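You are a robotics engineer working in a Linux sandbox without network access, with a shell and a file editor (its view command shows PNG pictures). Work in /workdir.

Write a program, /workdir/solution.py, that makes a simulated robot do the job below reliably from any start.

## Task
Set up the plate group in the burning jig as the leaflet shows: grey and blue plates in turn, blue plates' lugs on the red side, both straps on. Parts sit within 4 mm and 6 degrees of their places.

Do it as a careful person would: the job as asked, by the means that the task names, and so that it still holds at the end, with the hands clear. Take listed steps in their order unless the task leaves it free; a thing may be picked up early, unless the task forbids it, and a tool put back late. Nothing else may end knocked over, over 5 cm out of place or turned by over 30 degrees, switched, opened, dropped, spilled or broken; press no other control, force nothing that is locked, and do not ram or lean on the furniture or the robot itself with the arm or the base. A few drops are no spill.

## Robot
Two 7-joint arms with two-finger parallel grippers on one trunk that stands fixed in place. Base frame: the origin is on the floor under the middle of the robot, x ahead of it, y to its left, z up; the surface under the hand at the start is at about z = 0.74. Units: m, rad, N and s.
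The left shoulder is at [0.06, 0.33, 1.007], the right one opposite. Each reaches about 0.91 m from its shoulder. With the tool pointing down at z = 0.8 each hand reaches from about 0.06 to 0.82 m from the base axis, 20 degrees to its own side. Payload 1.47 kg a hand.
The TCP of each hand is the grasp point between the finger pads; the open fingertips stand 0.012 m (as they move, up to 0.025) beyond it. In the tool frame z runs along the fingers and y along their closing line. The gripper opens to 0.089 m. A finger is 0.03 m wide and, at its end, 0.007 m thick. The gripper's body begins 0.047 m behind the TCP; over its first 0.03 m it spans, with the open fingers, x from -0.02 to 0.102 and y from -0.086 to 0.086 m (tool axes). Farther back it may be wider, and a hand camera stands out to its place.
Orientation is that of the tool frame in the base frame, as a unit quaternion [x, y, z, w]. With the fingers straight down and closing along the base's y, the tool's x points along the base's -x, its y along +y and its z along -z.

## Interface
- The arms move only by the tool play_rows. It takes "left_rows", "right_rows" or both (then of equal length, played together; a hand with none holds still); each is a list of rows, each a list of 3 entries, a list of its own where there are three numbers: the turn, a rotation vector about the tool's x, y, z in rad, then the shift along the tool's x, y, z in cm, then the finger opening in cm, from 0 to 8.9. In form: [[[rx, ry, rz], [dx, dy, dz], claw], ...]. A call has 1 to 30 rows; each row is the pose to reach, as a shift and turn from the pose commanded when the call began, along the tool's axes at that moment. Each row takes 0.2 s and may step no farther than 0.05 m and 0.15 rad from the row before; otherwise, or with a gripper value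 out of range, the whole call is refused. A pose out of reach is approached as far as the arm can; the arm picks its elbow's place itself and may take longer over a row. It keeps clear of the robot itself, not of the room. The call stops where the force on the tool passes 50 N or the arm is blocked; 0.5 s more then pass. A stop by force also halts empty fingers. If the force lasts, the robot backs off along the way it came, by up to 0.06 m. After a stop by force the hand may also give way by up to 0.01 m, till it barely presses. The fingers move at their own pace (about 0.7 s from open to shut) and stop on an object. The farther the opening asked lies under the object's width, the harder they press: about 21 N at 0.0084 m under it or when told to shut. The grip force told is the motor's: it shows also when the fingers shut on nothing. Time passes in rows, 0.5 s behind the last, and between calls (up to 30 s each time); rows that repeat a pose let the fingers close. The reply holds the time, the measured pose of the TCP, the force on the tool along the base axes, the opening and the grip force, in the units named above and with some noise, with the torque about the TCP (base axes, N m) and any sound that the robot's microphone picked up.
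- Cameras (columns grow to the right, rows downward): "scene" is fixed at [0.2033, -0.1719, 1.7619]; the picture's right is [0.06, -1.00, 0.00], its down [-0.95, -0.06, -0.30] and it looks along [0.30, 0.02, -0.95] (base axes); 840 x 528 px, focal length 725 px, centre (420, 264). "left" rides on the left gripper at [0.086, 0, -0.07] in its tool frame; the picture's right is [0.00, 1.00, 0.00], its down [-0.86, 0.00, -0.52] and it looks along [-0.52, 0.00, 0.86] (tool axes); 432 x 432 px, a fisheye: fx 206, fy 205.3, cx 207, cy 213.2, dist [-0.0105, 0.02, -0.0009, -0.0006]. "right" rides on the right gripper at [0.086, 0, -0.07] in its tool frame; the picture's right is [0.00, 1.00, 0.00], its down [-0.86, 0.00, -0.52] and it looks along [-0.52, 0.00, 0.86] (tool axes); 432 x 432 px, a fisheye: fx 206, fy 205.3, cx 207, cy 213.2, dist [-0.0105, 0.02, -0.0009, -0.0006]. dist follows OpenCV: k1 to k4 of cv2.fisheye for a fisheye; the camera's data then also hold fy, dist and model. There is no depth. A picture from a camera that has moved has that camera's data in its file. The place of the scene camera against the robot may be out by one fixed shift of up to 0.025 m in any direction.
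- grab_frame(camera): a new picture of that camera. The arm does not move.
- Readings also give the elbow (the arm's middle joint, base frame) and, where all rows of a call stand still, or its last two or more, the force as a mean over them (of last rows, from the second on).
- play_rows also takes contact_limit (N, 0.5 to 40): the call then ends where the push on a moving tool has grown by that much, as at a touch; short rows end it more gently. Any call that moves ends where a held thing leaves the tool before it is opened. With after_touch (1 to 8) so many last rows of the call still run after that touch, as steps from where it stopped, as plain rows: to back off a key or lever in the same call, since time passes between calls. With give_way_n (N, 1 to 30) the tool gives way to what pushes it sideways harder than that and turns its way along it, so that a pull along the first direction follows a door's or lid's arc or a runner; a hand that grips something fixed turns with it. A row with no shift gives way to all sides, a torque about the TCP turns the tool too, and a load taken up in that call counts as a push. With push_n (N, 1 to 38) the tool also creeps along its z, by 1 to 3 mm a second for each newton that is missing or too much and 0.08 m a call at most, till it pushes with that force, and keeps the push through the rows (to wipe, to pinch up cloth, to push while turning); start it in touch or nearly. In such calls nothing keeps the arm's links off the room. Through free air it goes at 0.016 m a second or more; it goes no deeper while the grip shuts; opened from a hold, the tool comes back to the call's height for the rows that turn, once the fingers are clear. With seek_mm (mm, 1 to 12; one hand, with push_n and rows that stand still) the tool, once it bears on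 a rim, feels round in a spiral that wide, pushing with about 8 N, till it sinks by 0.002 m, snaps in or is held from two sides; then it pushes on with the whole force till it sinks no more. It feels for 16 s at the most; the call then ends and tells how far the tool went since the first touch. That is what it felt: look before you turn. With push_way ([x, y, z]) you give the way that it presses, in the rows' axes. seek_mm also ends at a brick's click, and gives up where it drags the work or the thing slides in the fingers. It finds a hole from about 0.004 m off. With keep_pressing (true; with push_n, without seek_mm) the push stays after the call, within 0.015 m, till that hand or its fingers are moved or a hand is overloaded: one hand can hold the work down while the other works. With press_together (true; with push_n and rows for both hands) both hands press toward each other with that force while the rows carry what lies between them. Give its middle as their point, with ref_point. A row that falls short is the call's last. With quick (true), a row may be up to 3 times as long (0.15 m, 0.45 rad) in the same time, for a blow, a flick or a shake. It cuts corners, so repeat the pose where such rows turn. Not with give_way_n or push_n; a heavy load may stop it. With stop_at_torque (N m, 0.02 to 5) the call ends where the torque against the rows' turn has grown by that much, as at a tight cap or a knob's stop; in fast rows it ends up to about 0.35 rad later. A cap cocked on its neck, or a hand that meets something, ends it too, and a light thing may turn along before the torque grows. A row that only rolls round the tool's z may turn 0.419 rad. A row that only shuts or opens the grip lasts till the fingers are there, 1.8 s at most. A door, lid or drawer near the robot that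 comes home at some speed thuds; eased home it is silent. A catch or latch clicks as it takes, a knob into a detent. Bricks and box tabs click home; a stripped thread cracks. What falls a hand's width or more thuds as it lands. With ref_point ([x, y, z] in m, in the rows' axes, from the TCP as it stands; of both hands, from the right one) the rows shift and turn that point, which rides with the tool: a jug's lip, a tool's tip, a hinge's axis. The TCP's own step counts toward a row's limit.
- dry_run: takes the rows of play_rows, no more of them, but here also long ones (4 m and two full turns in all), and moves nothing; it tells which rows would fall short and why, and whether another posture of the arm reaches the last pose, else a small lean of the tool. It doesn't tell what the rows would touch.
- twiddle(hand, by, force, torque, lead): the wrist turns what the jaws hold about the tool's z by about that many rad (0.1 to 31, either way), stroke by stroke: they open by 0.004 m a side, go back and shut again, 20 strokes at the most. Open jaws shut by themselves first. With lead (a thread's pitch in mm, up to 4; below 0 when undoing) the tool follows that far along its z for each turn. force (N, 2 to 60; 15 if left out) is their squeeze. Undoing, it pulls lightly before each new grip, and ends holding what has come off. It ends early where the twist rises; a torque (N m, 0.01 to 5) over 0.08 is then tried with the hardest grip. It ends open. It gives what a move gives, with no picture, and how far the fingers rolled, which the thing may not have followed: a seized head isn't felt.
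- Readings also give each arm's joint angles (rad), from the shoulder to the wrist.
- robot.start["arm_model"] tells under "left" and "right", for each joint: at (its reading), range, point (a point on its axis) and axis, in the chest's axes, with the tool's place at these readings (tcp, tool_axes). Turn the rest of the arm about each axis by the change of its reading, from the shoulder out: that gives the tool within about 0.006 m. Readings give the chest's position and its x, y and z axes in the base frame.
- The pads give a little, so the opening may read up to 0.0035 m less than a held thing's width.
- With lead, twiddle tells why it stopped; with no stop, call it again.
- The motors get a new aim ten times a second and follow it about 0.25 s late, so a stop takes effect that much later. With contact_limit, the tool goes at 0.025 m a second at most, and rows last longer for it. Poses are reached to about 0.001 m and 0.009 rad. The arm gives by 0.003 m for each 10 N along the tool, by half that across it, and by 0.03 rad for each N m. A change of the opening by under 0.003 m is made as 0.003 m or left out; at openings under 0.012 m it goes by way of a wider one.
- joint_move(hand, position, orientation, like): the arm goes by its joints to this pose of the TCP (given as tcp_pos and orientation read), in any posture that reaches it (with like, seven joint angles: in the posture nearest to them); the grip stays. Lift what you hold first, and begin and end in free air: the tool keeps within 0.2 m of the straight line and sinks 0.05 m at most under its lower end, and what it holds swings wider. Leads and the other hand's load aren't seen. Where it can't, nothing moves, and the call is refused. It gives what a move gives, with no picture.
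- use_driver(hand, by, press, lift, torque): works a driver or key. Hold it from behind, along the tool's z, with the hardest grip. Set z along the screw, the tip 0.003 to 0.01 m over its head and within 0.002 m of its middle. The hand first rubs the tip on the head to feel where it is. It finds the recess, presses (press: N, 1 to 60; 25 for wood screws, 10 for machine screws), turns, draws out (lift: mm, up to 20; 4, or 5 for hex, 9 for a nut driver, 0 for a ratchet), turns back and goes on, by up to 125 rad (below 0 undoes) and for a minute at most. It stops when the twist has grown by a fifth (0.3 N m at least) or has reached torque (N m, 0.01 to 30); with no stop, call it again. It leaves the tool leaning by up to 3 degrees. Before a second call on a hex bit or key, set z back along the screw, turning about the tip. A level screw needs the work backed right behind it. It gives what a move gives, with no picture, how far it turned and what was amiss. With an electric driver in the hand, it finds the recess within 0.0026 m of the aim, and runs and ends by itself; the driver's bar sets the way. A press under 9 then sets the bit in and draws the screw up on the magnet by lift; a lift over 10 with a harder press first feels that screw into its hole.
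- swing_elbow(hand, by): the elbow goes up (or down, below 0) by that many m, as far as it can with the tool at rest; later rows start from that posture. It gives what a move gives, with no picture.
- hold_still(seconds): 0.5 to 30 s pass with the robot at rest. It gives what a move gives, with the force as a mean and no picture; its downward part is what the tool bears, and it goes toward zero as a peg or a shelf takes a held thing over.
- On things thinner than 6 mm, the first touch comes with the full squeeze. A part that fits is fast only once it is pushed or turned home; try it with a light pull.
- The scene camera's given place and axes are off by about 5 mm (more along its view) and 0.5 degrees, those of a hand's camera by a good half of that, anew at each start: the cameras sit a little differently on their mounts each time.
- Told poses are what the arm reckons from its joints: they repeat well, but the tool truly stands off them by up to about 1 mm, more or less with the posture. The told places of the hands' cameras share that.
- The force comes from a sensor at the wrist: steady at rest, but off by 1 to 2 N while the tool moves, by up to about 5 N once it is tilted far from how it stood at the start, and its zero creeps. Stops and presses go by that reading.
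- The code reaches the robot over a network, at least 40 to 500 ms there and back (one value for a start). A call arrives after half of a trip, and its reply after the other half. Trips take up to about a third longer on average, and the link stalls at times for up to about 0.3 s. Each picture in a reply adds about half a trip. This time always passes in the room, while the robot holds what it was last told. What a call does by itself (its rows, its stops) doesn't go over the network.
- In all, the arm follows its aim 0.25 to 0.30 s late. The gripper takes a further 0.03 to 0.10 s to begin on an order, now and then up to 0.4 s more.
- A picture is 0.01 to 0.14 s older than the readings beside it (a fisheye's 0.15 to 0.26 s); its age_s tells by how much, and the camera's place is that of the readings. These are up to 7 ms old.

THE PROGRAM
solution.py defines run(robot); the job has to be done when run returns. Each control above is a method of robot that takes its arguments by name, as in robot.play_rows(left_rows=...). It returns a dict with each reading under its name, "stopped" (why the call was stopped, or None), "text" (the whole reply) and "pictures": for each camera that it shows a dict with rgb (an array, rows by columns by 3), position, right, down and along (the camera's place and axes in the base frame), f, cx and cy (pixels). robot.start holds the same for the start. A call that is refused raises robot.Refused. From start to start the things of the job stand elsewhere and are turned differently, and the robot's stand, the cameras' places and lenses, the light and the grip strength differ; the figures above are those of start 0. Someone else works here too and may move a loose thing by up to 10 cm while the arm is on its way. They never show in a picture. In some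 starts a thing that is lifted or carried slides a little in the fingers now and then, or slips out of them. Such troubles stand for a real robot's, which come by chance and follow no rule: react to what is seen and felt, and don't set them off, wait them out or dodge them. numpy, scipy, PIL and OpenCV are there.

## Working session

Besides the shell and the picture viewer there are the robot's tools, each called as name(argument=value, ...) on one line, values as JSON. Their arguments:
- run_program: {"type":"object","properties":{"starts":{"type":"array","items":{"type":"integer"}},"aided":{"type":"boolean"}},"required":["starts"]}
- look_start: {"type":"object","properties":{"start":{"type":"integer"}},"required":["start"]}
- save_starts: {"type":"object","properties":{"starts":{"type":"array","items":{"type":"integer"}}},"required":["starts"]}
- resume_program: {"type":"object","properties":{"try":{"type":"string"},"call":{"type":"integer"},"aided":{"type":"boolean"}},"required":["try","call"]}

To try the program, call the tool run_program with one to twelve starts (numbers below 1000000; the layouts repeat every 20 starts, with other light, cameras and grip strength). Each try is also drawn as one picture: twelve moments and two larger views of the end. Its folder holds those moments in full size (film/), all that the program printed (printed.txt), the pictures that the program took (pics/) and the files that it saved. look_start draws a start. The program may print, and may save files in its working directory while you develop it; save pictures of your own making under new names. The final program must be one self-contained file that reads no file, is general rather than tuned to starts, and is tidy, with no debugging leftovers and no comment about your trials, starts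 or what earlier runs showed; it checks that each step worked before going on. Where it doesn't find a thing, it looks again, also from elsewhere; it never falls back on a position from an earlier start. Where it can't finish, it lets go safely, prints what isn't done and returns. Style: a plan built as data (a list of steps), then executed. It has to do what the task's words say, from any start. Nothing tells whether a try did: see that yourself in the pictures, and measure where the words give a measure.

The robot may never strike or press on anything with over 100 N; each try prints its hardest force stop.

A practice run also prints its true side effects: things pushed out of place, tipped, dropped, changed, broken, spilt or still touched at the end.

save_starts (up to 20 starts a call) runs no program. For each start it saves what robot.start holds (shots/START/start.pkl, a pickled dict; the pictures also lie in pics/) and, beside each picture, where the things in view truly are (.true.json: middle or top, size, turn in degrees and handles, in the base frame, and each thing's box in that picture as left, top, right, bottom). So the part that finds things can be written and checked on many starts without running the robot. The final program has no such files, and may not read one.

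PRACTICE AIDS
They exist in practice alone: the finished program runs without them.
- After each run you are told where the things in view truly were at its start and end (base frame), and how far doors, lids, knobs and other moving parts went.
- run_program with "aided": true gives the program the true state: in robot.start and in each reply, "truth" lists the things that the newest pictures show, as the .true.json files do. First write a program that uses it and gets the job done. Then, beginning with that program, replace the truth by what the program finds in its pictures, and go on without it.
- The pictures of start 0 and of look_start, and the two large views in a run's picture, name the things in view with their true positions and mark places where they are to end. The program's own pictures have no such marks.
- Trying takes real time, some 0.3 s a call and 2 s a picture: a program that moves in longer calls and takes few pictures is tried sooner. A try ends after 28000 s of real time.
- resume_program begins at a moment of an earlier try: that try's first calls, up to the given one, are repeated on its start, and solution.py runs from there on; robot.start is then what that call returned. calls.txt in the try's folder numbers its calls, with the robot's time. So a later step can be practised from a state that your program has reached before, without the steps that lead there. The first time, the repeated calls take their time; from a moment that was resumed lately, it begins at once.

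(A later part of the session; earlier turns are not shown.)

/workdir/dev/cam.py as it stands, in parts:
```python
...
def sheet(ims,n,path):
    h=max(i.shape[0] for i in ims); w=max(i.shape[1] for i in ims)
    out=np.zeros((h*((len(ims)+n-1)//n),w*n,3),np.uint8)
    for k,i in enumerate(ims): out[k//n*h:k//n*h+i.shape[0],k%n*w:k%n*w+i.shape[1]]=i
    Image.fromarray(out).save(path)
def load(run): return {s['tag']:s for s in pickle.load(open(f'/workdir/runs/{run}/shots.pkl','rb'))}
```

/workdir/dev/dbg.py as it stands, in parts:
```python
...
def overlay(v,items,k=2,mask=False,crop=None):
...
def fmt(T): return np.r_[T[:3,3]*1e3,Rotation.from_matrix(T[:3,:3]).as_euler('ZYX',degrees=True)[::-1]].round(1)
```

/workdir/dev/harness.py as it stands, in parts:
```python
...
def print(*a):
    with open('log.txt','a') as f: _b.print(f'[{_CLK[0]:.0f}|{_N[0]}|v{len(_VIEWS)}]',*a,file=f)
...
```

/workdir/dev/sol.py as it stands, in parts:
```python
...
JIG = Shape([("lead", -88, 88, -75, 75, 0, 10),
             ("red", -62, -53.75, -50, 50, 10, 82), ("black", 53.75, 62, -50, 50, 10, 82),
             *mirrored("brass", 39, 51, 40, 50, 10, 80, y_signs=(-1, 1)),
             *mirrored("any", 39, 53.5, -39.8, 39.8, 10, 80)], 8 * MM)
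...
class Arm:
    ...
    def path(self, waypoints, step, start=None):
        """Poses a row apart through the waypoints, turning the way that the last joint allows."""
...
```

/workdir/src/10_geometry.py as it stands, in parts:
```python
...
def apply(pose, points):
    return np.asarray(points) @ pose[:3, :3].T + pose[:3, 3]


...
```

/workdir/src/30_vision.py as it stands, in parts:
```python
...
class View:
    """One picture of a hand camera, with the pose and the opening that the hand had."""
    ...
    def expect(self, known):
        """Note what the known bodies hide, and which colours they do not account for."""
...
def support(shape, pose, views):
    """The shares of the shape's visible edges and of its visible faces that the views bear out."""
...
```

run_program(starts=[0,2,3,5,7,10,11,13,14,15,16,19], aided=true)

```text
start 0: the program ran to its end; ended at 72 s after 53 calls; force stops 0; side effects: none; picture: runs/008_start0/film.png
truly, at the start (base frame, m): pasted negative plate middle [0.503, 0.115, 0.816], turned 0.0 degrees; pasted negative plate middle [0.503, 0.083, 0.816], turned 0.0 degrees; pasted negative plate middle [0.503, 0.043, 0.816], turned 0.0 degrees; pasted negative plate middle [0.503, 0.007, 0.816], turned 0.0 degrees; pasted negative plate middle [0.503, -0.025, 0.816], turned 0.0 degrees; black-tipped post strap middle [0.715, 0.068, 0.759], turned -30.0 degrees; enveloped positive plate middle [0.503, -0.298, 0.816], turned 0.0 degrees; enveloped positive plate middle [0.503, -0.33, 0.816], turned 0.0 degrees; enveloped positive plate middle [0.503, -0.37, 0.816], turned 0.0 degrees; enveloped positive plate middle [0.503, -0.406, 0.816], turned 0.0 degrees; red-tipped post strap middle [0.666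, -0.55, 0.759], turned 125.0 degrees; leaflet middle [0.762, -0.234, 0.873], turned -91.0 degrees
truly, at the end (base frame, m): pasted negative plate middle [0.503, 0.115, 0.816], turned 0.0 degrees; pasted negative plate middle [0.503, 0.083, 0.816], turned 0.0 degrees; pasted negative plate middle [0.503, 0.043, 0.816], turned 0.0 degrees; pasted negative plate middle [0.503, 0.007, 0.816], turned 0.0 degrees; pasted negative plate middle [0.503, -0.025, 0.816], turned 0.0 degrees; black-tipped post strap middle [0.715, 0.068, 0.759], turned -30.0 degrees; enveloped positive plate middle [0.503, -0.298, 0.816], turned 0.0 degrees; enveloped positive plate middle [0.503, -0.33, 0.816], turned 0.0 degrees; enveloped positive plate middle [0.503, -0.37, 0.816], turned 0.0 degrees; enveloped positive plate middle [0.503, -0.406, 0.816], turned 0.0 degrees; red-tipped post strap middle [0.666, -0.55, 0.759], turned 125.0 degrees; leaflet middle [0.762, -0.234, 0.873], turned -91.0 degrees; burnt insert middle [0.5, 0.5, 0.76], turned -90.0 degrees; insert middle [0.494, 0.655, 0.78], turned -90.0 degrees; insert middle [0.556, 0.655, 0.78], turned 90.0 degrees

start 2: the program ran to its end; ended at 75 s after 53 calls; force stops 0; side effects: none; picture: runs/008_start2/film.png
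truly, at the start (base frame, m): pasted negative plate middle [0.603, 0.065, 0.816], turned 0.0 degrees; pasted negative plate middle [0.603, 0.033, 0.816], turned 0.0 degrees; pasted negative plate middle [0.603, -0.007, 0.816], turned 0.0 degrees; pasted negative plate middle [0.603, -0.043, 0.816], turned 0.0 degrees; pasted negative plate middle [0.603, -0.075, 0.816], turned 0.0 degrees; black-tipped post strap middle [0.558, 0.176, 0.759], turned -129.0 degrees; enveloped positive plate middle [0.603, -0.348, 0.816], turned 0.0 degrees; enveloped positive plate middle [0.603, -0.38, 0.816], turned 0.0 degrees; enveloped positive plate middle [0.603, -0.42, 0.816], turned 0.0 degrees; enveloped positive plate middle [0.603, -0.456, 0.816], turned 0.0 degrees; red-tipped post strap middle [0.719, -0.46, 0.759], turned 86.0 degrees
truly, at the end (base frame, m): pasted negative plate middle [0.603, 0.065, 0.816], turned 0.0 degrees; pasted negative plate middle [0.603, 0.033, 0.816], turned 0.0 degrees; pasted negative plate middle [0.603, -0.007, 0.816], turned 0.0 degrees; pasted negative plate middle [0.603, -0.043, 0.816], turned 0.0 degrees; pasted negative plate middle [0.603, -0.075, 0.816], turned 0.0 degrees; black-tipped post strap middle [0.558, 0.176, 0.759], turned -129.0 degrees; enveloped positive plate middle [0.603, -0.348, 0.816], turned 0.0 degrees; enveloped positive plate middle [0.603, -0.38, 0.816], turned 0.0 degrees; enveloped positive plate middle [0.603, -0.42, 0.816], turned 0.0 degrees; enveloped positive plate middle [0.603, -0.456, 0.816], turned 0.0 degrees; red-tipped post strap middle [0.719, -0.46, 0.759], turned 86.0 degrees; leaflet middle [0.89, -0.268, 0.873], turned -101.0 degrees; burnt insert middle [0.6, 0.45, 0.76],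 turned -90.0 degrees; insert middle [0.594, 0.605, 0.78], turned -90.0 degrees

start 3: the program ran to its end; ended at 7 s after 11 calls; force stops 0; side effects: none; picture: runs/008_start3/film.png
truly, at the start (base frame, m): pasted negative plate middle [0.503, 0.115, 0.816], turned 0.0 degrees; pasted negative plate middle [0.503, 0.083, 0.816], turned 0.0 degrees; pasted negative plate middle [0.503, 0.043, 0.816], turned 0.0 degrees; pasted negative plate middle [0.503, 0.007, 0.816], turned 0.0 degrees; pasted negative plate middle [0.503, -0.025, 0.816], turned 0.0 degrees; black-tipped post strap middle [0.542, 0.227, 0.759], turned 109.0 degrees; enveloped positive plate middle [0.503, -0.298, 0.816], turned 0.0 degrees; enveloped positive plate middle [0.503, -0.33, 0.816], turned 0.0 degrees; enveloped positive plate middle [0.503, -0.37, 0.816], turned 0.0 degrees; enveloped positive plate middle [0.503, -0.406, 0.816], turned 0.0 degrees; red-tipped post strap middle [0.652, -0.428, 0.759], turned -157.0 degrees
truly, at the end (base frame, m): pasted negative plate middle [0.503, 0.115, 0.816], turned 0.0 degrees; pasted negative plate middle [0.503, 0.083, 0.816], turned 0.0 degrees; pasted negative plate middle [0.503, 0.043, 0.816], turned 0.0 degrees; pasted negative plate middle [0.503, 0.007, 0.816], turned 0.0 degrees; pasted negative plate middle [0.503, -0.025, 0.816], turned 0.0 degrees; black-tipped post strap middle [0.542, 0.227, 0.759], turned 109.0 degrees; enveloped positive plate middle [0.503, -0.298, 0.816], turned 0.0 degrees; enveloped positive plate middle [0.503, -0.33, 0.816], turned 0.0 degrees; enveloped positive plate middle [0.503, -0.37, 0.816], turned 0.0 degrees; enveloped positive plate middle [0.503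, -0.406, 0.816], turned 0.0 degrees; red-tipped post strap middle [0.652, -0.428, 0.759], turned -157.0 degrees; burnt insert middle [0.5, 0.5, 0.76], turned -90.0 degrees; insert middle [0.494, 0.655, 0.78], turned -90.0 degrees; insert middle [0.556, 0.655, 0.78], turned 90.0 degrees; insert middle [0.494, 0.73, 0.78], turned -90.0 degrees
solution.py:464: RuntimeWarning: invalid value encountered in divide
  return np.array([colour, outline]) / len(views)

start 5: the program ran to its end; ended at 71 s after 53 calls; force stops 0; side effects: none; picture: runs/008_start5/film.png
truly, at the start (base frame, m): pasted negative plate middle [0.553, 0.115, 0.816], turned 0.0 degrees; pasted negative plate middle [0.553, 0.083, 0.816], turned 0.0 degrees; pasted negative plate middle [0.553, 0.043, 0.816], turned 0.0 degrees; pasted negative plate middle [0.553, 0.007, 0.816], turned 0.0 degrees; pasted negative plate middle [0.553, -0.025, 0.816], turned 0.0 degrees; black-tipped post strap middle [0.633, 0.196, 0.759], turned -51.0 degrees; enveloped positive plate middle [0.553, -0.298, 0.816], turned 0.0 degrees; enveloped positive plate middle [0.553, -0.33, 0.816], turned 0.0 degrees; enveloped positive plate middle [0.553, -0.37, 0.816], turned 0.0 degrees; enveloped positive plate middle [0.553, -0.406, 0.816], turned 0.0 degrees; red-tipped post strap middle [0.685, -0.422, 0.759], turned -165.0 degrees
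truly, at the end (base frame, m): pasted negative plate middle [0.553, 0.115, 0.816], turned 0.0 degrees; pasted negative plate middle [0.553, 0.083, 0.816], turned 0.0 degrees; pasted negative plate middle [0.553, 0.043, 0.816], turned 0.0 degrees; pasted negative plate middle [0.553, 0.007, 0.816], turned 0.0 degrees; pasted negative plate middle [0.553, -0.025, 0.816], turned 0.0 degrees; black-tipped post strap middle [0.633, 0.196, 0.759], turned -51.0 degrees; enveloped positive plate middle [0.553, -0.298, 0.816], turned 0.0 degrees; enveloped positive plate middle [0.553, -0.33, 0.816], turned 0.0 degrees; enveloped positive plate middle [0.553, -0.37, 0.816], turned 0.0 degrees; enveloped positive plate middle [0.553, -0.406, 0.816], turned 0.0 degrees; red-tipped post strap middle [0.685, -0.422, 0.759], turned -165.0 degrees; burnt insert middle [0.55, 0.5, 0.76], turned -90.0 degrees; insert middle [0.544, 0.655, 0.78], turned -90.0 degrees; leaflet middle [0.868, -0.048, 0.873], turned -81.0 degrees

start 7: the program ran to its end; ended at 7 s after 11 calls; force stops 0; side effects: none; picture: runs/008_start7/film.png
truly, at the start (base frame, m): pasted negative plate middle [0.503, 0.115, 0.816], turned 0.0 degrees; pasted negative plate middle [0.503, 0.083, 0.816], turned 0.0 degrees; pasted negative plate middle [0.503, 0.043, 0.816], turned 0.0 degrees; pasted negative plate middle [0.503, 0.007, 0.816], turned 0.0 degrees; pasted negative plate middle [0.503, -0.025, 0.816], turned 0.0 degrees; black-tipped post strap middle [0.324, 0.09, 0.759], turned -115.0 degrees; enveloped positive plate middle [0.503, -0.298, 0.816], turned 0.0 degrees; enveloped positive plate middle [0.503, -0.33, 0.816], turned 0.0 degrees; enveloped positive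 plate middle [0.503, -0.37, 0.816], turned 0.0 degrees; enveloped positive plate middle [0.503, -0.406, 0.816], turned 0.0 degrees; red-tipped post strap middle [0.521, -0.473, 0.759], turned 165.0 degrees
truly, at the end (base frame, m): pasted negative plate middle [0.503, 0.115, 0.816], turned 0.0 degrees; pasted negative plate middle [0.503, 0.083, 0.816], turned 0.0 degrees; pasted negative plate middle [0.503, 0.043, 0.816], turned 0.0 degrees; pasted negative plate middle [0.503, 0.007, 0.816], turned 0.0 degrees; pasted negative plate middle [0.503, -0.025, 0.816], turned 0.0 degrees; black-tipped post strap middle [0.324, 0.09, 0.759], turned -115.0 degrees; enveloped positive plate middle [0.503, -0.298, 0.816], turned 0.0 degrees; enveloped positive plate middle [0.503, -0.33, 0.816], turned 0.0 degrees; enveloped positive plate middle [0.503, -0.37, 0.816], turned 0.0 degrees; enveloped positive plate middle [0.503, -0.406, 0.816], turned 0.0 degrees; red-tipped post strap middle [0.521, -0.473, 0.759], turned 165.0 degrees; burnt insert middle [0.5, 0.5, 0.76], turned -90.0 degrees; insert middle [0.494, 0.655, 0.78], turned -90.0 degrees; insert middle [0.556, 0.655, 0.78], turned 90.0 degrees; insert middle [0.494, 0.73, 0.78], turned -90.0 degrees
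solution.py:464: RuntimeWarning: invalid value encountered in divide
  return np.array([colour, outline]) / len(views)

start 10: the program ran to its end; ended at 79 s after 53 calls; force stops 0; side effects: none; picture: runs/008_start10/film.png
truly, at the start (base frame, m): pasted negative plate middle [0.603, -0.035, 0.816], turned 0.0 degrees; pasted negative plate middle [0.603, -0.067, 0.816], turned 0.0 degrees; pasted negative plate middle [0.603, -0.107, 0.816], turned 0.0 degrees; pasted negative plate middle [0.603, -0.143, 0.816], turned 0.0 degrees; pasted negative plate middle [0.603, -0.175, 0.816], turned 0.0 degrees; black-tipped post strap middle [0.566, 0.071, 0.759], turned 150.0 degrees; enveloped positive plate middle [0.603, -0.448, 0.816], turned 0.0 degrees; enveloped positive plate middle [0.603, -0.48, 0.816], turned 0.0 degrees; enveloped positive plate middle [0.603, -0.52, 0.816], turned 0.0 degrees; enveloped positive plate middle [0.603, -0.556, 0.816], turned 0.0 degrees; red-tipped post strap middle [0.467, -0.602, 0.759], turned 102.0 degrees
truly, at the end (base frame, m): pasted negative plate middle [0.603, -0.035, 0.816], turned 0.0 degrees; pasted negative plate middle [0.603, -0.067, 0.816], turned 0.0 degrees; pasted negative plate middle [0.603, -0.107, 0.816], turned 0.0 degrees; pasted negative plate middle [0.603, -0.143, 0.816], turned 0.0 degrees; pasted negative plate middle [0.603, -0.175, 0.816], turned 0.0 degrees; black-tipped post strap middle [0.566, 0.071, 0.759], turned 150.0 degrees; enveloped positive plate middle [0.603, -0.448, 0.816], turned 0.0 degrees; enveloped positive plate middle [0.603, -0.48, 0.816], turned 0.0 degrees; enveloped positive plate middle [0.603, -0.52, 0.816], turned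 0.0 degrees; enveloped positive plate middle [0.603, -0.556, 0.816], turned 0.0 degrees; red-tipped post strap middle [0.467, -0.602, 0.759], turned 102.0 degrees; insert middle [0.594, 0.505, 0.78], turned -90.0 degrees; insert middle [0.594, 0.58, 0.78], turned -90.0 degrees; burnt insert middle [0.6, 0.35, 0.76], turned -90.0 degrees; insert middle [0.656, 0.505, 0.78], turned 90.0 degrees; insert middle [0.594, 0.655, 0.78], turned -90.0 degrees

start 11: the program ran to its end; ended at 72 s after 53 calls; force stops 0; side effects: none; picture: runs/008_start11/film.png
truly, at the start (base frame, m): pasted negative plate middle [0.503, -0.035, 0.816], turned 0.0 degrees; pasted negative plate middle [0.503, -0.067, 0.816], turned 0.0 degrees; pasted negative plate middle [0.503, -0.107, 0.816], turned 0.0 degrees; pasted negative plate middle [0.503, -0.143, 0.816], turned 0.0 degrees; pasted negative plate middle [0.503, -0.175, 0.816], turned 0.0 degrees; black-tipped post strap middle [0.505, 0.048, 0.759], turned 173.0 degrees; enveloped positive plate middle [0.503, -0.448, 0.816], turned 0.0 degrees; enveloped positive plate middle [0.503, -0.48, 0.816], turned 0.0 degrees; enveloped positive plate middle [0.503, -0.52, 0.816], turned 0.0 degrees; enveloped positive plate middle [0.503, -0.556, 0.816], turned 0.0 degrees; red-tipped post strap middle [0.522, -0.634, 0.759], turned 87.0 degrees
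truly, at the end (base frame, m): pasted negative plate middle [0.503, -0.035, 0.816], turned 0.0 degrees; pasted negative plate middle [0.503, -0.067, 0.816], turned 0.0 degrees; pasted negative plate middle [0.503, -0.107, 0.816], turned 0.0 degrees; pasted negative plate middle [0.503, -0.143, 0.816], turned 0.0 degrees; pasted negative plate middle [0.503, -0.175, 0.816], turned 0.0 degrees; black-tipped post strap middle [0.505, 0.048, 0.759], turned 173.0 degrees; enveloped positive plate middle [0.503, -0.448, 0.816], turned 0.0 degrees; enveloped positive plate middle [0.503, -0.48, 0.816], turned 0.0 degrees; enveloped positive plate middle [0.503, -0.52, 0.816], turned 0.0 degrees; enveloped positive plate middle [0.503, -0.556, 0.816], turned 0.0 degrees; red-tipped post strap middle [0.522, -0.634, 0.759], turned 87.0 degrees; insert middle [0.494, 0.505, 0.78], turned -90.0 degrees; insert middle [0.494, 0.58, 0.78], turned -90.0 degrees; insert middle [0.556, 0.505, 0.78], turned 90.0 degrees; burnt insert middle [0.5, 0.35, 0.76], turned -90.0 degrees; insert middle [0.556, 0.58, 0.78], turned 90.0 degrees

start 13: the program ran to its end; ended at 5 s after 11 calls; force stops 0; side effects: none; picture: runs/008_start13/film.png
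truly, at the start (base frame, m): pasted negative plate middle [0.503, 0.115, 0.816], turned 0.0 degrees; pasted negative plate middle [0.503, 0.083, 0.816], turned 0.0 degrees; pasted negative plate middle [0.503, 0.043, 0.816], turned 0.0 degrees; pasted negative plate middle [0.503, 0.007, 0.816], turned 0.0 degrees; pasted negative plate middle [0.503, -0.025, 0.816], turned 0.0 degrees; black-tipped post strap middle [0.403, 0.204, 0.759], turned -53.0 degrees; enveloped positive plate middle [0.503, -0.298, 0.816], turned 0.0 degrees; enveloped positive plate middle [0.503, -0.33, 0.816], turned 0.0 degrees; enveloped positive plate middle [0.503, -0.37, 0.816], turned 0.0 degrees; enveloped positive plate middle [0.503, -0.406, 0.816], turned 0.0 degrees; red-tipped post strap middle [0.486, -0.542, 0.759], turned 35.0 degrees
truly, at the end (base frame, m): pasted negative plate middle [0.503, 0.115, 0.816], turned 0.0 degrees; pasted negative plate middle [0.503, 0.083, 0.816], turned 0.0 degrees; pasted negative plate middle [0.503, 0.043, 0.816], turned 0.0 degrees; pasted negative plate middle [0.503, 0.007, 0.816], turned 0.0 degrees; pasted negative plate middle [0.503, -0.025, 0.816], turned 0.0 degrees; black-tipped post strap middle [0.403, 0.204, 0.759], turned -53.0 degrees; enveloped positive plate middle [0.503, -0.298, 0.816], turned 0.0 degrees; enveloped positive plate middle [0.503, -0.33, 0.816], turned 0.0 degrees; enveloped positive plate middle [0.503, -0.37, 0.816], turned 0.0 degrees; enveloped positive plate middle [0.503, -0.406, 0.816], turned 0.0 degrees; red-tipped post strap middle [0.486, -0.542, 0.759], turned 35.0 degrees; burnt insert middle [0.5, 0.5, 0.76], turned -90.0 degrees; insert middle [0.494, 0.655, 0.78], turned -90.0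 degrees; insert middle [0.556, 0.655, 0.78], turned 90.0 degrees; insert middle [0.494, 0.73, 0.78], turned -90.0 degrees
solution.py:464: RuntimeWarning: invalid value encountered in divide
  return np.array([colour, outline]) / len(views)

start 14: the program ran to its end; ended at 61 s after 47 calls; force stops 0; side effects: none; picture: runs/008_start14/film.png
truly, at the start (base frame, m): pasted negative plate middle [0.503, 0.115, 0.816], turned 0.0 degrees; pasted negative plate middle [0.503, 0.083, 0.816], turned 0.0 degrees; pasted negative plate middle [0.503, 0.043, 0.816], turned 0.0 degrees; pasted negative plate middle [0.503, 0.007, 0.816], turned 0.0 degrees; pasted negative plate middle [0.503, -0.025, 0.816], turned 0.0 degrees; black-tipped post strap middle [0.576, 0.268, 0.759], turned 47.0 degrees; enveloped positive plate middle [0.503, -0.298, 0.816], turned 0.0 degrees; enveloped positive plate middle [0.503, -0.33, 0.816], turned 0.0 degrees; enveloped positive plate middle [0.503, -0.37, 0.816], turned 0.0 degrees; enveloped positive plate middle [0.503, -0.406, 0.816], turned 0.0 degrees; red-tipped post strap middle [0.437, -0.47, 0.759], turned 116.0 degrees; leaflet middle [0.772, -0.099, 0.873], turned -79.0 degrees
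truly, at the end (base frame, m): pasted negative plate middle [0.503, 0.115, 0.816], turned 0.0 degrees; pasted negative plate middle [0.503, 0.083, 0.816], turned 0.0 degrees; pasted negative plate middle [0.503, 0.043, 0.816], turned 0.0 degrees; pasted negative plate middle [0.503, 0.007, 0.816], turned 0.0 degrees; pasted negative plate middle [0.503, -0.025, 0.816], turned 0.0 degrees; black-tipped post strap middle [0.576, 0.268, 0.759], turned 47.0 degrees; enveloped positive plate middle [0.503, -0.298, 0.816], turned 0.0 degrees; enveloped positive plate middle [0.503, -0.33, 0.816], turned 0.0 degrees; enveloped positive plate middle [0.503, -0.37, 0.816], turned 0.0 degrees; enveloped positive plate middle [0.503, -0.406, 0.816], turned 0.0 degrees; red-tipped post strap middle [0.437, -0.47, 0.759], turned 116.0 degrees; burnt insert middle [0.5, 0.5, 0.76], turned -90.0 degrees; insert middle [0.494, 0.655, 0.78], turned -90.0 degrees; insert middle [0.556, 0.655, 0.78], turned 90.0 degrees

start 15: the program ran to its end; ended at 5 s after 11 calls; force stops 0; side effects: none; picture: runs/008_start15/film.png
truly, at the start (base frame, m): pasted negative plate middle [0.503, 0.165, 0.816], turned 0.0 degrees; pasted negative plate middle [0.503, 0.133, 0.816], turned 0.0 degrees; pasted negative plate middle [0.503, 0.093, 0.816], turned 0.0 degrees; pasted negative plate middle [0.503, 0.057, 0.816], turned 0.0 degrees; pasted negative plate middle [0.503, 0.025, 0.816], turned 0.0 degrees; black-tipped post strap middle [0.655, 0.251, 0.759], turned -53.0 degrees; enveloped positive plate middle [0.503, -0.248, 0.816], turned 0.0 degrees; enveloped positive plate middle [0.503, -0.28, 0.816], turned 0.0 degrees; enveloped positive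 plate middle [0.503, -0.32, 0.816], turned 0.0 degrees; enveloped positive plate middle [0.503, -0.356, 0.816], turned 0.0 degrees; red-tipped post strap middle [0.538, -0.513, 0.759], turned -172.0 degrees
truly, at the end (base frame, m): pasted negative plate middle [0.503, 0.165, 0.816], turned 0.0 degrees; pasted negative plate middle [0.503, 0.133, 0.816], turned 0.0 degrees; pasted negative plate middle [0.503, 0.093, 0.816], turned 0.0 degrees; pasted negative plate middle [0.503, 0.057, 0.816], turned 0.0 degrees; pasted negative plate middle [0.503, 0.025, 0.816], turned 0.0 degrees; black-tipped post strap middle [0.655, 0.251, 0.759], turned -53.0 degrees; enveloped positive plate middle [0.503, -0.248, 0.816], turned 0.0 degrees; enveloped positive plate middle [0.503, -0.28, 0.816], turned 0.0 degrees; enveloped positive plate middle [0.503, -0.32, 0.816], turned 0.0 degrees; enveloped positive plate middle [0.503, -0.356, 0.816], turned 0.0 degrees; red-tipped post strap middle [0.538, -0.513, 0.759], turned -172.0 degrees; burnt insert middle [0.5, 0.55, 0.76], turned -90.0 degrees; insert middle [0.494, 0.705, 0.78], turned -90.0 degrees
solution.py:464: RuntimeWarning: invalid value encountered in divide
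  return np.array([colour, outline]) / len(views)

start 16: the program ran to its end; ended at 69 s after 53 calls; force stops 0; side effects: none; picture: runs/008_start16/film.png
truly, at the start (base frame, m): pasted negative plate middle [0.553, 0.015, 0.816], turned 0.0 degrees; pasted negative plate middle [0.553, -0.017, 0.816], turned 0.0 degrees; pasted negative plate middle [0.553, -0.057, 0.816], turned 0.0 degrees; pasted negative plate middle [0.553, -0.093, 0.816], turned 0.0 degrees; pasted negative plate middle [0.553, -0.125, 0.816], turned 0.0 degrees; black-tipped post strap middle [0.683, 0.067, 0.759], turned 163.0 degrees; enveloped positive plate middle [0.553, -0.398, 0.816], turned 0.0 degrees; enveloped positive plate middle [0.553, -0.43, 0.816], turned 0.0 degrees; enveloped positive plate middle [0.553, -0.47, 0.816], turned 0.0 degrees; enveloped positive plate middle [0.553, -0.506, 0.816], turned 0.0 degrees; red-tipped post strap middle [0.548, -0.627, 0.759], turned -87.0 degrees; insert middle [0.544, 0.555, 0.78], turned -90.0 degrees; burnt insert middle [0.55, 0.4, 0.76], turned -90.0 degrees; insert middle [0.606, 0.555, 0.78], turned 90.0 degrees; insert middle [0.544, 0.63, 0.78], turned -90.0 degrees; insert middle [0.606, 0.63, 0.78], turned 90.0 degrees
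truly, at the end (base frame, m): pasted negative plate middle [0.553, 0.015, 0.816], turned 0.0 degrees; pasted negative plate middle [0.553, -0.017, 0.816], turned 0.0 degrees; pasted negative plate middle [0.553, -0.057, 0.816], turned 0.0 degrees; pasted negative plate middle [0.553, -0.093, 0.816], turned 0.0 degrees; pasted negative plate middle [0.553, -0.125, 0.816], turned 0.0 degrees; black-tipped post strap middle [0.683, 0.067, 0.759], turned 163.0 degrees; enveloped positive plate middle [0.553, -0.398, 0.816], turned 0.0 degrees; enveloped positive plate middle [0.553, -0.43, 0.816], turned 0.0 degrees; enveloped positive plate middle [0.553, -0.47, 0.816], turned 0.0 degrees; enveloped positive plate middle [0.553, -0.506, 0.816], turned 0.0 degrees; red-tipped post strap middle [0.548, -0.627, 0.759], turned -87.0 degrees; insert middle [0.544, 0.555, 0.78], turned -90.0 degrees; burnt insert middle [0.55, 0.4, 0.76], turned -90.0 degrees; insert middle [0.544, 0.63, 0.78], turned -90.0 degrees; insert middle [0.606, 0.555, 0.78], turned 90.0 degrees; leaflet middle [0.86, -0.31, 0.873], turned -73.0 degrees

start 19: the program ran to its end; ended at 84 s after 54 calls; force stops 0; side effects: none; picture: runs/008_start19/film.png
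truly, at the start (base frame, m): pasted negative plate middle [0.553, 0.015, 0.816], turned 0.0 degrees; pasted negative plate middle [0.553, -0.017, 0.816], turned 0.0 degrees; pasted negative plate middle [0.553, -0.057, 0.816], turned 0.0 degrees; pasted negative plate middle [0.553, -0.093, 0.816], turned 0.0 degrees; pasted negative plate middle [0.553, -0.125, 0.816], turned 0.0 degrees; black-tipped post strap middle [0.649, 0.144, 0.759], turned -106.0 degrees; enveloped positive plate middle [0.553, -0.398, 0.816], turned 0.0 degrees; enveloped positive plate middle [0.553, -0.43, 0.816], turned 0.0 degrees; enveloped positive plate middle [0.553, -0.47, 0.816], turned 0.0 degrees; enveloped positive plate middle [0.553, -0.506, 0.816], turned 0.0 degrees; red-tipped post strap middle [0.496, -0.608, 0.759], turned -131.0 degrees
truly, at the end (base frame, m): pasted negative plate middle [0.553, 0.015, 0.816], turned 0.0 degrees; pasted negative plate middle [0.553, -0.017, 0.816], turned 0.0 degrees; pasted negative plate middle [0.553, -0.057, 0.816], turned 0.0 degrees; pasted negative plate middle [0.553, -0.093, 0.816], turned 0.0 degrees; pasted negative plate middle [0.553, -0.125, 0.816], turned 0.0 degrees; black-tipped post strap middle [0.649, 0.144, 0.759], turned -106.0 degrees; enveloped positive plate middle [0.553, -0.398, 0.816], turned 0.0 degrees; enveloped positive plate middle [0.553, -0.43, 0.816], turned 0.0 degrees; enveloped positive plate middle [0.553, -0.47, 0.816], turned 0.0 degrees; enveloped positive plate middle [0.553, -0.506, 0.816], turned 0.0 degrees; red-tipped post strap middle [0.496, -0.608, 0.759], turned -131.0 degrees; insert middle [0.544, 0.555, 0.78], turned -90.0 degrees; burnt insert middle [0.55, 0.4, 0.76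], turned -90.0 degrees; insert middle [0.544, 0.63, 0.78], turned -90.0 degrees; insert middle [0.606, 0.555, 0.78], turned 90.0 degrees; insert middle [0.606, 0.63, 0.78], turned 90.0 degrees
```

```bash
cd /workdir && for k in 0 2 5 10 11 14 16 19; do sed -n 2p runs/008_start$k/log.txt | cut -c1-200; done; tail -1 runs/008_start0/log.txt; cut -c1-250 runs/008_start3/calls.txt | head -12; cat > /tmp/a.py <<'E'
import sys; sys.path.insert(0,'dev')
from dbg import *
for k in range(20):
    s=pickle.load(open(f'shots/{k}/start.pkl','rb'))
    print(k,*[(np.array(s[a+'_joint angles']),np.array(s[a+'_tcp_pos']))[i] for a in('right','left') for i in (0,1)])
print(s['arm_model']['right'])
print([j['range'] for j in s['arm_model']['left']['joints']])
E
python /tmp/a.py
```

```text
[34|23|v7] [527.9, -159.7, 739.1, 0.0, 0.0, 0.0] (np.float64(0.9243277048155097), np.float64(0.9438017700476637)) [-2.25  0.87  1.38 -0.79  4.61  2.79] [931.8, 931.7, 932.0, 932.1, 920.6, 913.5]
[35|23|v7] [628.7, -210.8, 739.9, 0.0, 0.0, -0.2] (np.float64(0.9101053936763794), np.float64(0.9605063010181938)) [-1.57  1.11 -6.68 -2.28  1.69 -0.3 ] [930.9, 932.3, 931.9, 931.9, 919.8, 912.4]
[34|23|v7] [578.0, -161.0, 737.2, 0.0, 0.0, 0.1] (np.float64(0.9043478260869565), np.float64(0.9366754405635406)) [-2.04  0.03 -3.27 -2.09  7.98 -4.99] [931.8, 932.1, 932.7, 932.0, 920.1, 913.3]
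[37|23|v7] [627.6, -310.4, 737.9, 0.0, 0.0, -0.6] (np.float64(0.8911729141475212), np.float64(0.9556551345174562)) [-1.1   2.24 -2.85  0.65  3.33  5.41] [932.8, 932.6, 931.6, 932.1, 919.9, 914.0]
[34|23|v7] [528.8, -309.7, 737.5, 0.0, 0.0, -0.6] (np.float64(0.7916666666666666), np.float64(0.9547887351479841)) [ 1.49  0.21 -4.36 -3.99  3.17  2.93] [931.6, 932.6, 932.1, 932.2, 920.1, 912.8]
[31|23|v7] [527.9, -161.3, 738.2, 0.0, 0.0, -0.2] (np.float64(0.9089219330855018), np.float64(0.9411554140707679)) [-0.41  0.03 -1.27 -0.7   7.05 -0.61] [932.7, 931.4, 932.3, 932.4, 920.9, 913.3]
[31|23|v7] [579.4, -260.0, 736.9, 0.0, 0.0, -0.2] (np.float64(0.6966224366706876), np.float64(0.9585154304116269)) [ 2.07 -0.61 -0.93 -0.08  3.4   5.55] [931.1, 932.5, 931.8, 931.8, 919.7, 912.4]
[38|23|v7] [577.7, -259.9, 738.5, 0.0, 0.0, 0.1] (np.float64(0.9125452352231604), np.float64(0.9540116654312365)) [-2.6  -2.98  3.2  -3.75  7.33  0.73] [932.8, 932.6, 932.0, 932.8, 920.9, 912.9]
[72|53|v17] real 100 cpu 3
1 3.6 s play_rows
2 4.8 s play_rows
3 5.0 s dry_run
4 5.3 s dry_run
5 5.5 s dry_run
6 5.7 s dry_run
7 6.0 s dry_run
8 6.2 s dry_run
9 6.4 s dry_run
10 6.7 s dry_run
11 6.9 s dry_run
0 [-1.23 -0.58  0.74  2.12  0.38  1.48  2.53] [ 0.41 -0.42  1.07] [ 0.2   0.24  0.46  1.58 -0.11  1.35 -2.46] [0.51 0.02 1.03]
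1 [-1.19 -0.41  0.61  2.12  0.23  1.37  2.47] [ 0.4  -0.5   1.05] [ 0.54  0.19  0.2   1.64 -0.04  1.31 -2.4 ] [ 0.46 -0.02  1.02]
2 [-1.2  -0.27  0.12  2.1   0.04  1.3   2.04] [ 0.25 -0.68  1.04] [ 0.41  0.16  0.3   1.42 -0.05  1.57 -2.44] [0.46 0.01 1.12]
3 [ 1.13 -0.7  -0.71  2.18 -0.43  1.53 -2.57] [ 0.4  -0.29  1.07] [ 0.59 -0.16  0.11  1.94  0.02  1.36 -2.45] [0.39 0.05 1.06]
4 [-1.12 -0.67  0.79  2.09  0.46  1.56  2.68] [ 0.42 -0.33  1.08] [ 0.56  0.16  0.14  1.41 -0.02  1.57 -2.45] [0.46 0.01 1.12]
5 [-0.48 -0.3  -0.47  2.1  -0.14  1.31  2.25] [ 0.27 -0.67  1.04] [ 0.58 -0.13  0.14  1.86  0.02  1.41 -2.43] [0.39 0.04 1.08]
6 [-1.33 -0.4   0.85  2.17  0.31  1.26  2.52] [ 0.44 -0.47  1.01] [ 0.45  0.11  0.22  1.74 -0.03  1.29 -2.46] [0.46 0.02 1.03]
7 [ 1.03 -0.74 -0.65  2.2  -0.42  1.58 -2.63] [ 0.38 -0.31  1.08] [ 0.43  0.11  0.25  1.57 -0.03  1.47 -2.47] [0.46 0.02 1.09]
8 [-1.31 -0.48  0.69  1.99  0.3   1.53  2.45] [ 0.41 -0.47  1.1 ] [ 0.46  0.13  0.23  1.52 -0.03  1.49 -2.45] [0.46 0.01 1.09]
9 [-1.12 -0.35  0.61  1.98  0.2   1.45  2.59] [ 0.43 -0.47  1.08] [ 0.65  0.27  0.14  1.63 -0.04  1.24 -2.35] [ 0.46 -0.05  0.99]
10 [-1.05 -0.42  0.38  2.08  0.15  1.46  2.42] [ 0.37 -0.53  1.09] [ 0.82  0.13  0.07  1.47 -0.01  1.54 -2.26] [ 0.39 -0.06  1.11]
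11 [-1.02 -0.43  0.36  2.06  0.15  1.49  2.44] [ 0.36 -0.52  1.1 ] [ 0.76  0.06  0.09  1.7  -0.01  1.38 -2.29] [ 0.39 -0.04  1.06]
12 [-1.3  -0.31  0.95  2.08  0.26  1.25  2.69] [ 0.48 -0.43  1.01] [ 0.43  0.08  0.22  1.81 -0.02  1.25 -2.49] [0.46 0.03 1.01]
13 [ 1.31 -0.85 -0.67  2.08 -0.49  1.76 -2.41] [ 0.36 -0.29  1.12] [ 0.45  0.17  0.27  1.4  -0.04  1.58 -2.43] [0.46 0.   1.12]
14 [-1.25 -0.57  0.75  2.17  0.38  1.42  2.5 ] [ 0.41 -0.43  1.05] [ 0.43  0.03  0.17  1.94 -0.01  1.17 -2.54] [0.46 0.06 0.99]
15 [ 1.31 -0.72 -0.76  2.23 -0.48  1.49 -2.42] [ 0.39 -0.25  1.05] [ 0.5  -0.07  0.05  1.87  0.    1.33 -2.6 ] [0.45 0.09 1.05]
16 [-0.96 -0.76  0.4   2.48  0.28  1.4   2.43] [ 0.32 -0.44  1.02] [-0.94 -0.31  0.54  1.91  0.15  1.5   2.71] [0.44 0.44 1.1 ]
17 [-1.14 -0.36  0.65  2.1   0.22  1.34  2.57] [ 0.43 -0.48  1.04] [ 0.08  0.39  0.58  1.46 -0.22  1.36 -2.46] [0.55 0.03 1.02]
18 [-1.13 -0.26  0.76  2.09  0.19  1.25  2.69] [ 0.47 -0.45  1.02] [ 0.49  0.03  0.11  1.94 -0.    1.17 -2.54] [0.46 0.06 0.99]
19 [-1.09 -0.58  0.48  2.06  0.26  1.61  2.47] [ 0.36 -0.45  1.12] [ 0.59  0.3   0.24  1.51 -0.07  1.34 -2.31] [ 0.46 -0.07  1.02]
{'at': [-1.0938, -0.58434, 0.48293, 2.05565, 0.25901, 1.6146, 2.47121], 'range': [[-3.05433, 3.05433], [-2.02458, 2.05949], [-3.05433, 3.05433], [-0.05236, 3.15905], [-3.05433, 3.05433], [-1.65806, 3.10669], [-3.05433, 3.05433]], 'point': [[0.06, -0.33, 0.0], [0.06, -0.33, 0.0], [-0.0142, -0.1864, 0.2444], [0.0253, -0.2097, 0.27], [0.3032, -0.4046, 0.3598], [0.3032, -0.4046, 0.3598], [0.3628, -0.4518, 0.2628]], 'axis': [[0.0, 0.0, 1.0], [0.8884, 0.4591, 0.0], [-0.2533, 0.4901, 0.8341], [0.609, 0.7507, -0.2561], [0.783, -0.6204, 0.0435], [0.621, 0.7838, -0.0002], [-0.0004, 0.0, -1.0]], 'slides': [False, False, False, False, False, False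, False], 'tcp': [0.3627, -0.4518, 0.113], 'tool_axes': [[-1.0, -0.0003, 0.0004], [-0.0003, 1.0, 0.0], [-0.0004, 0.0, -1.0]]}Traceback (most recent call last):
  File "/tmp/a.py", line 7, in <module>
    print([j['range'] for j in s['arm_model']['left']['joints']])
                               ~~~~~~~~~~~~~~~~~~~~~~^^^^^^^^^^
KeyError: 'joints'
```

```bash
cd /workdir && cat >> dev/dbg.py <<'E'
def views(run,idx=None,mount=None):
    D=pickle.load(open(f'/workdir/runs/{run}/views.pkl','rb')); out=[]
    for i in (range(len(D)) if idx is None else idx):
        d=D[i]; (f,fy),(cx,cy),k=d['lens']
        v=View(dict(rgb=d['rgb'],f=f,fy=fy,cx=cx,cy=cy,dist=k),d['tool'],d['mount'] if mount is None else mount,d['gap']); v.d=d; v.n=i; out.append(v)
    return out
E
cat > /tmp/a.py <<'E'
import sys; sys.path.insert(0,'dev')
from dbg import *
ims=[]
for k in (16,11):
    V=views(f'008_start{k}',range(8)); m=V[7].mount; P=V[7].d['bodies'][0][1]
    for v in V[1:7]: v.mount=m; v.expect([]); print(k,fmt(v.tool),support(JIG,P,[v]))
    ims+=[overlay(v,[(JIG,P)],3,crop=(apply(P,[0,0,.05]),600)) for v in (V[1],V[3],V[4])]
sheet(ims,3,'pics/a.png')
E
python /tmp/a.py
```

```text
16 [ 582.6 -272.   931.1  180.    -0.3  -82.1] (np.float64(0.7475083056478405), np.float64(0.9546245416261607))
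16 [ 594.4 -257.1  932.5 -179.7    0.1    7.8] (np.float64(0.907563025210084), np.float64(0.9848155982750811))
16 [ 578.7 -245.2  931.8  179.9    0.1   98. ] (np.float64(0.423841059602649), np.float64(0.932988580444184))
16 [ 569.3 -250.7  931.8  179.9    0.   147.6] (np.float64(0.44368600682593856), np.float64(0.9039994168867276))
16 [ 522.2 -266.6  919.7  179.8  -30.     8.1] (np.float64(0.8777292576419214), np.float64(0.9700372813779292))
16 [ 512.2 -282.2  912.4 -150.1    0.   -82.1] (np.float64(0.8095238095238095), np.float64(0.948662208640287))
11 [ 531.9 -322.2  931.6  179.8    0.1  -87.2] (np.float64(0.8613861386138614), np.float64(0.960165752446388))
11 [ 545.1 -307.4  932.6  179.9    0.1    2.6] (np.float64(0.9243697478991597), np.float64(0.9834039527012093))
11 [ 530.2 -293.2  932.1  179.8    0.    92.6] (np.float64(0.5886075949367089), np.float64(0.935275203254878))
11 [ 519.8 -299.7  932.2  179.9   -0.2  142.7] (np.float64(0.5863309352517986), np.float64(0.9108824619379549))
11 [ 472.6 -310.5  920.1  179.8  -29.7    2.8] (np.float64(0.9251101321585903), np.float64(0.9734520142236437))
11 [ 460.7 -324.9  912.8 -150.     0.   -87.2] (np.float64(0.8630573248407644), np.float64(0.9121414374585849))
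```

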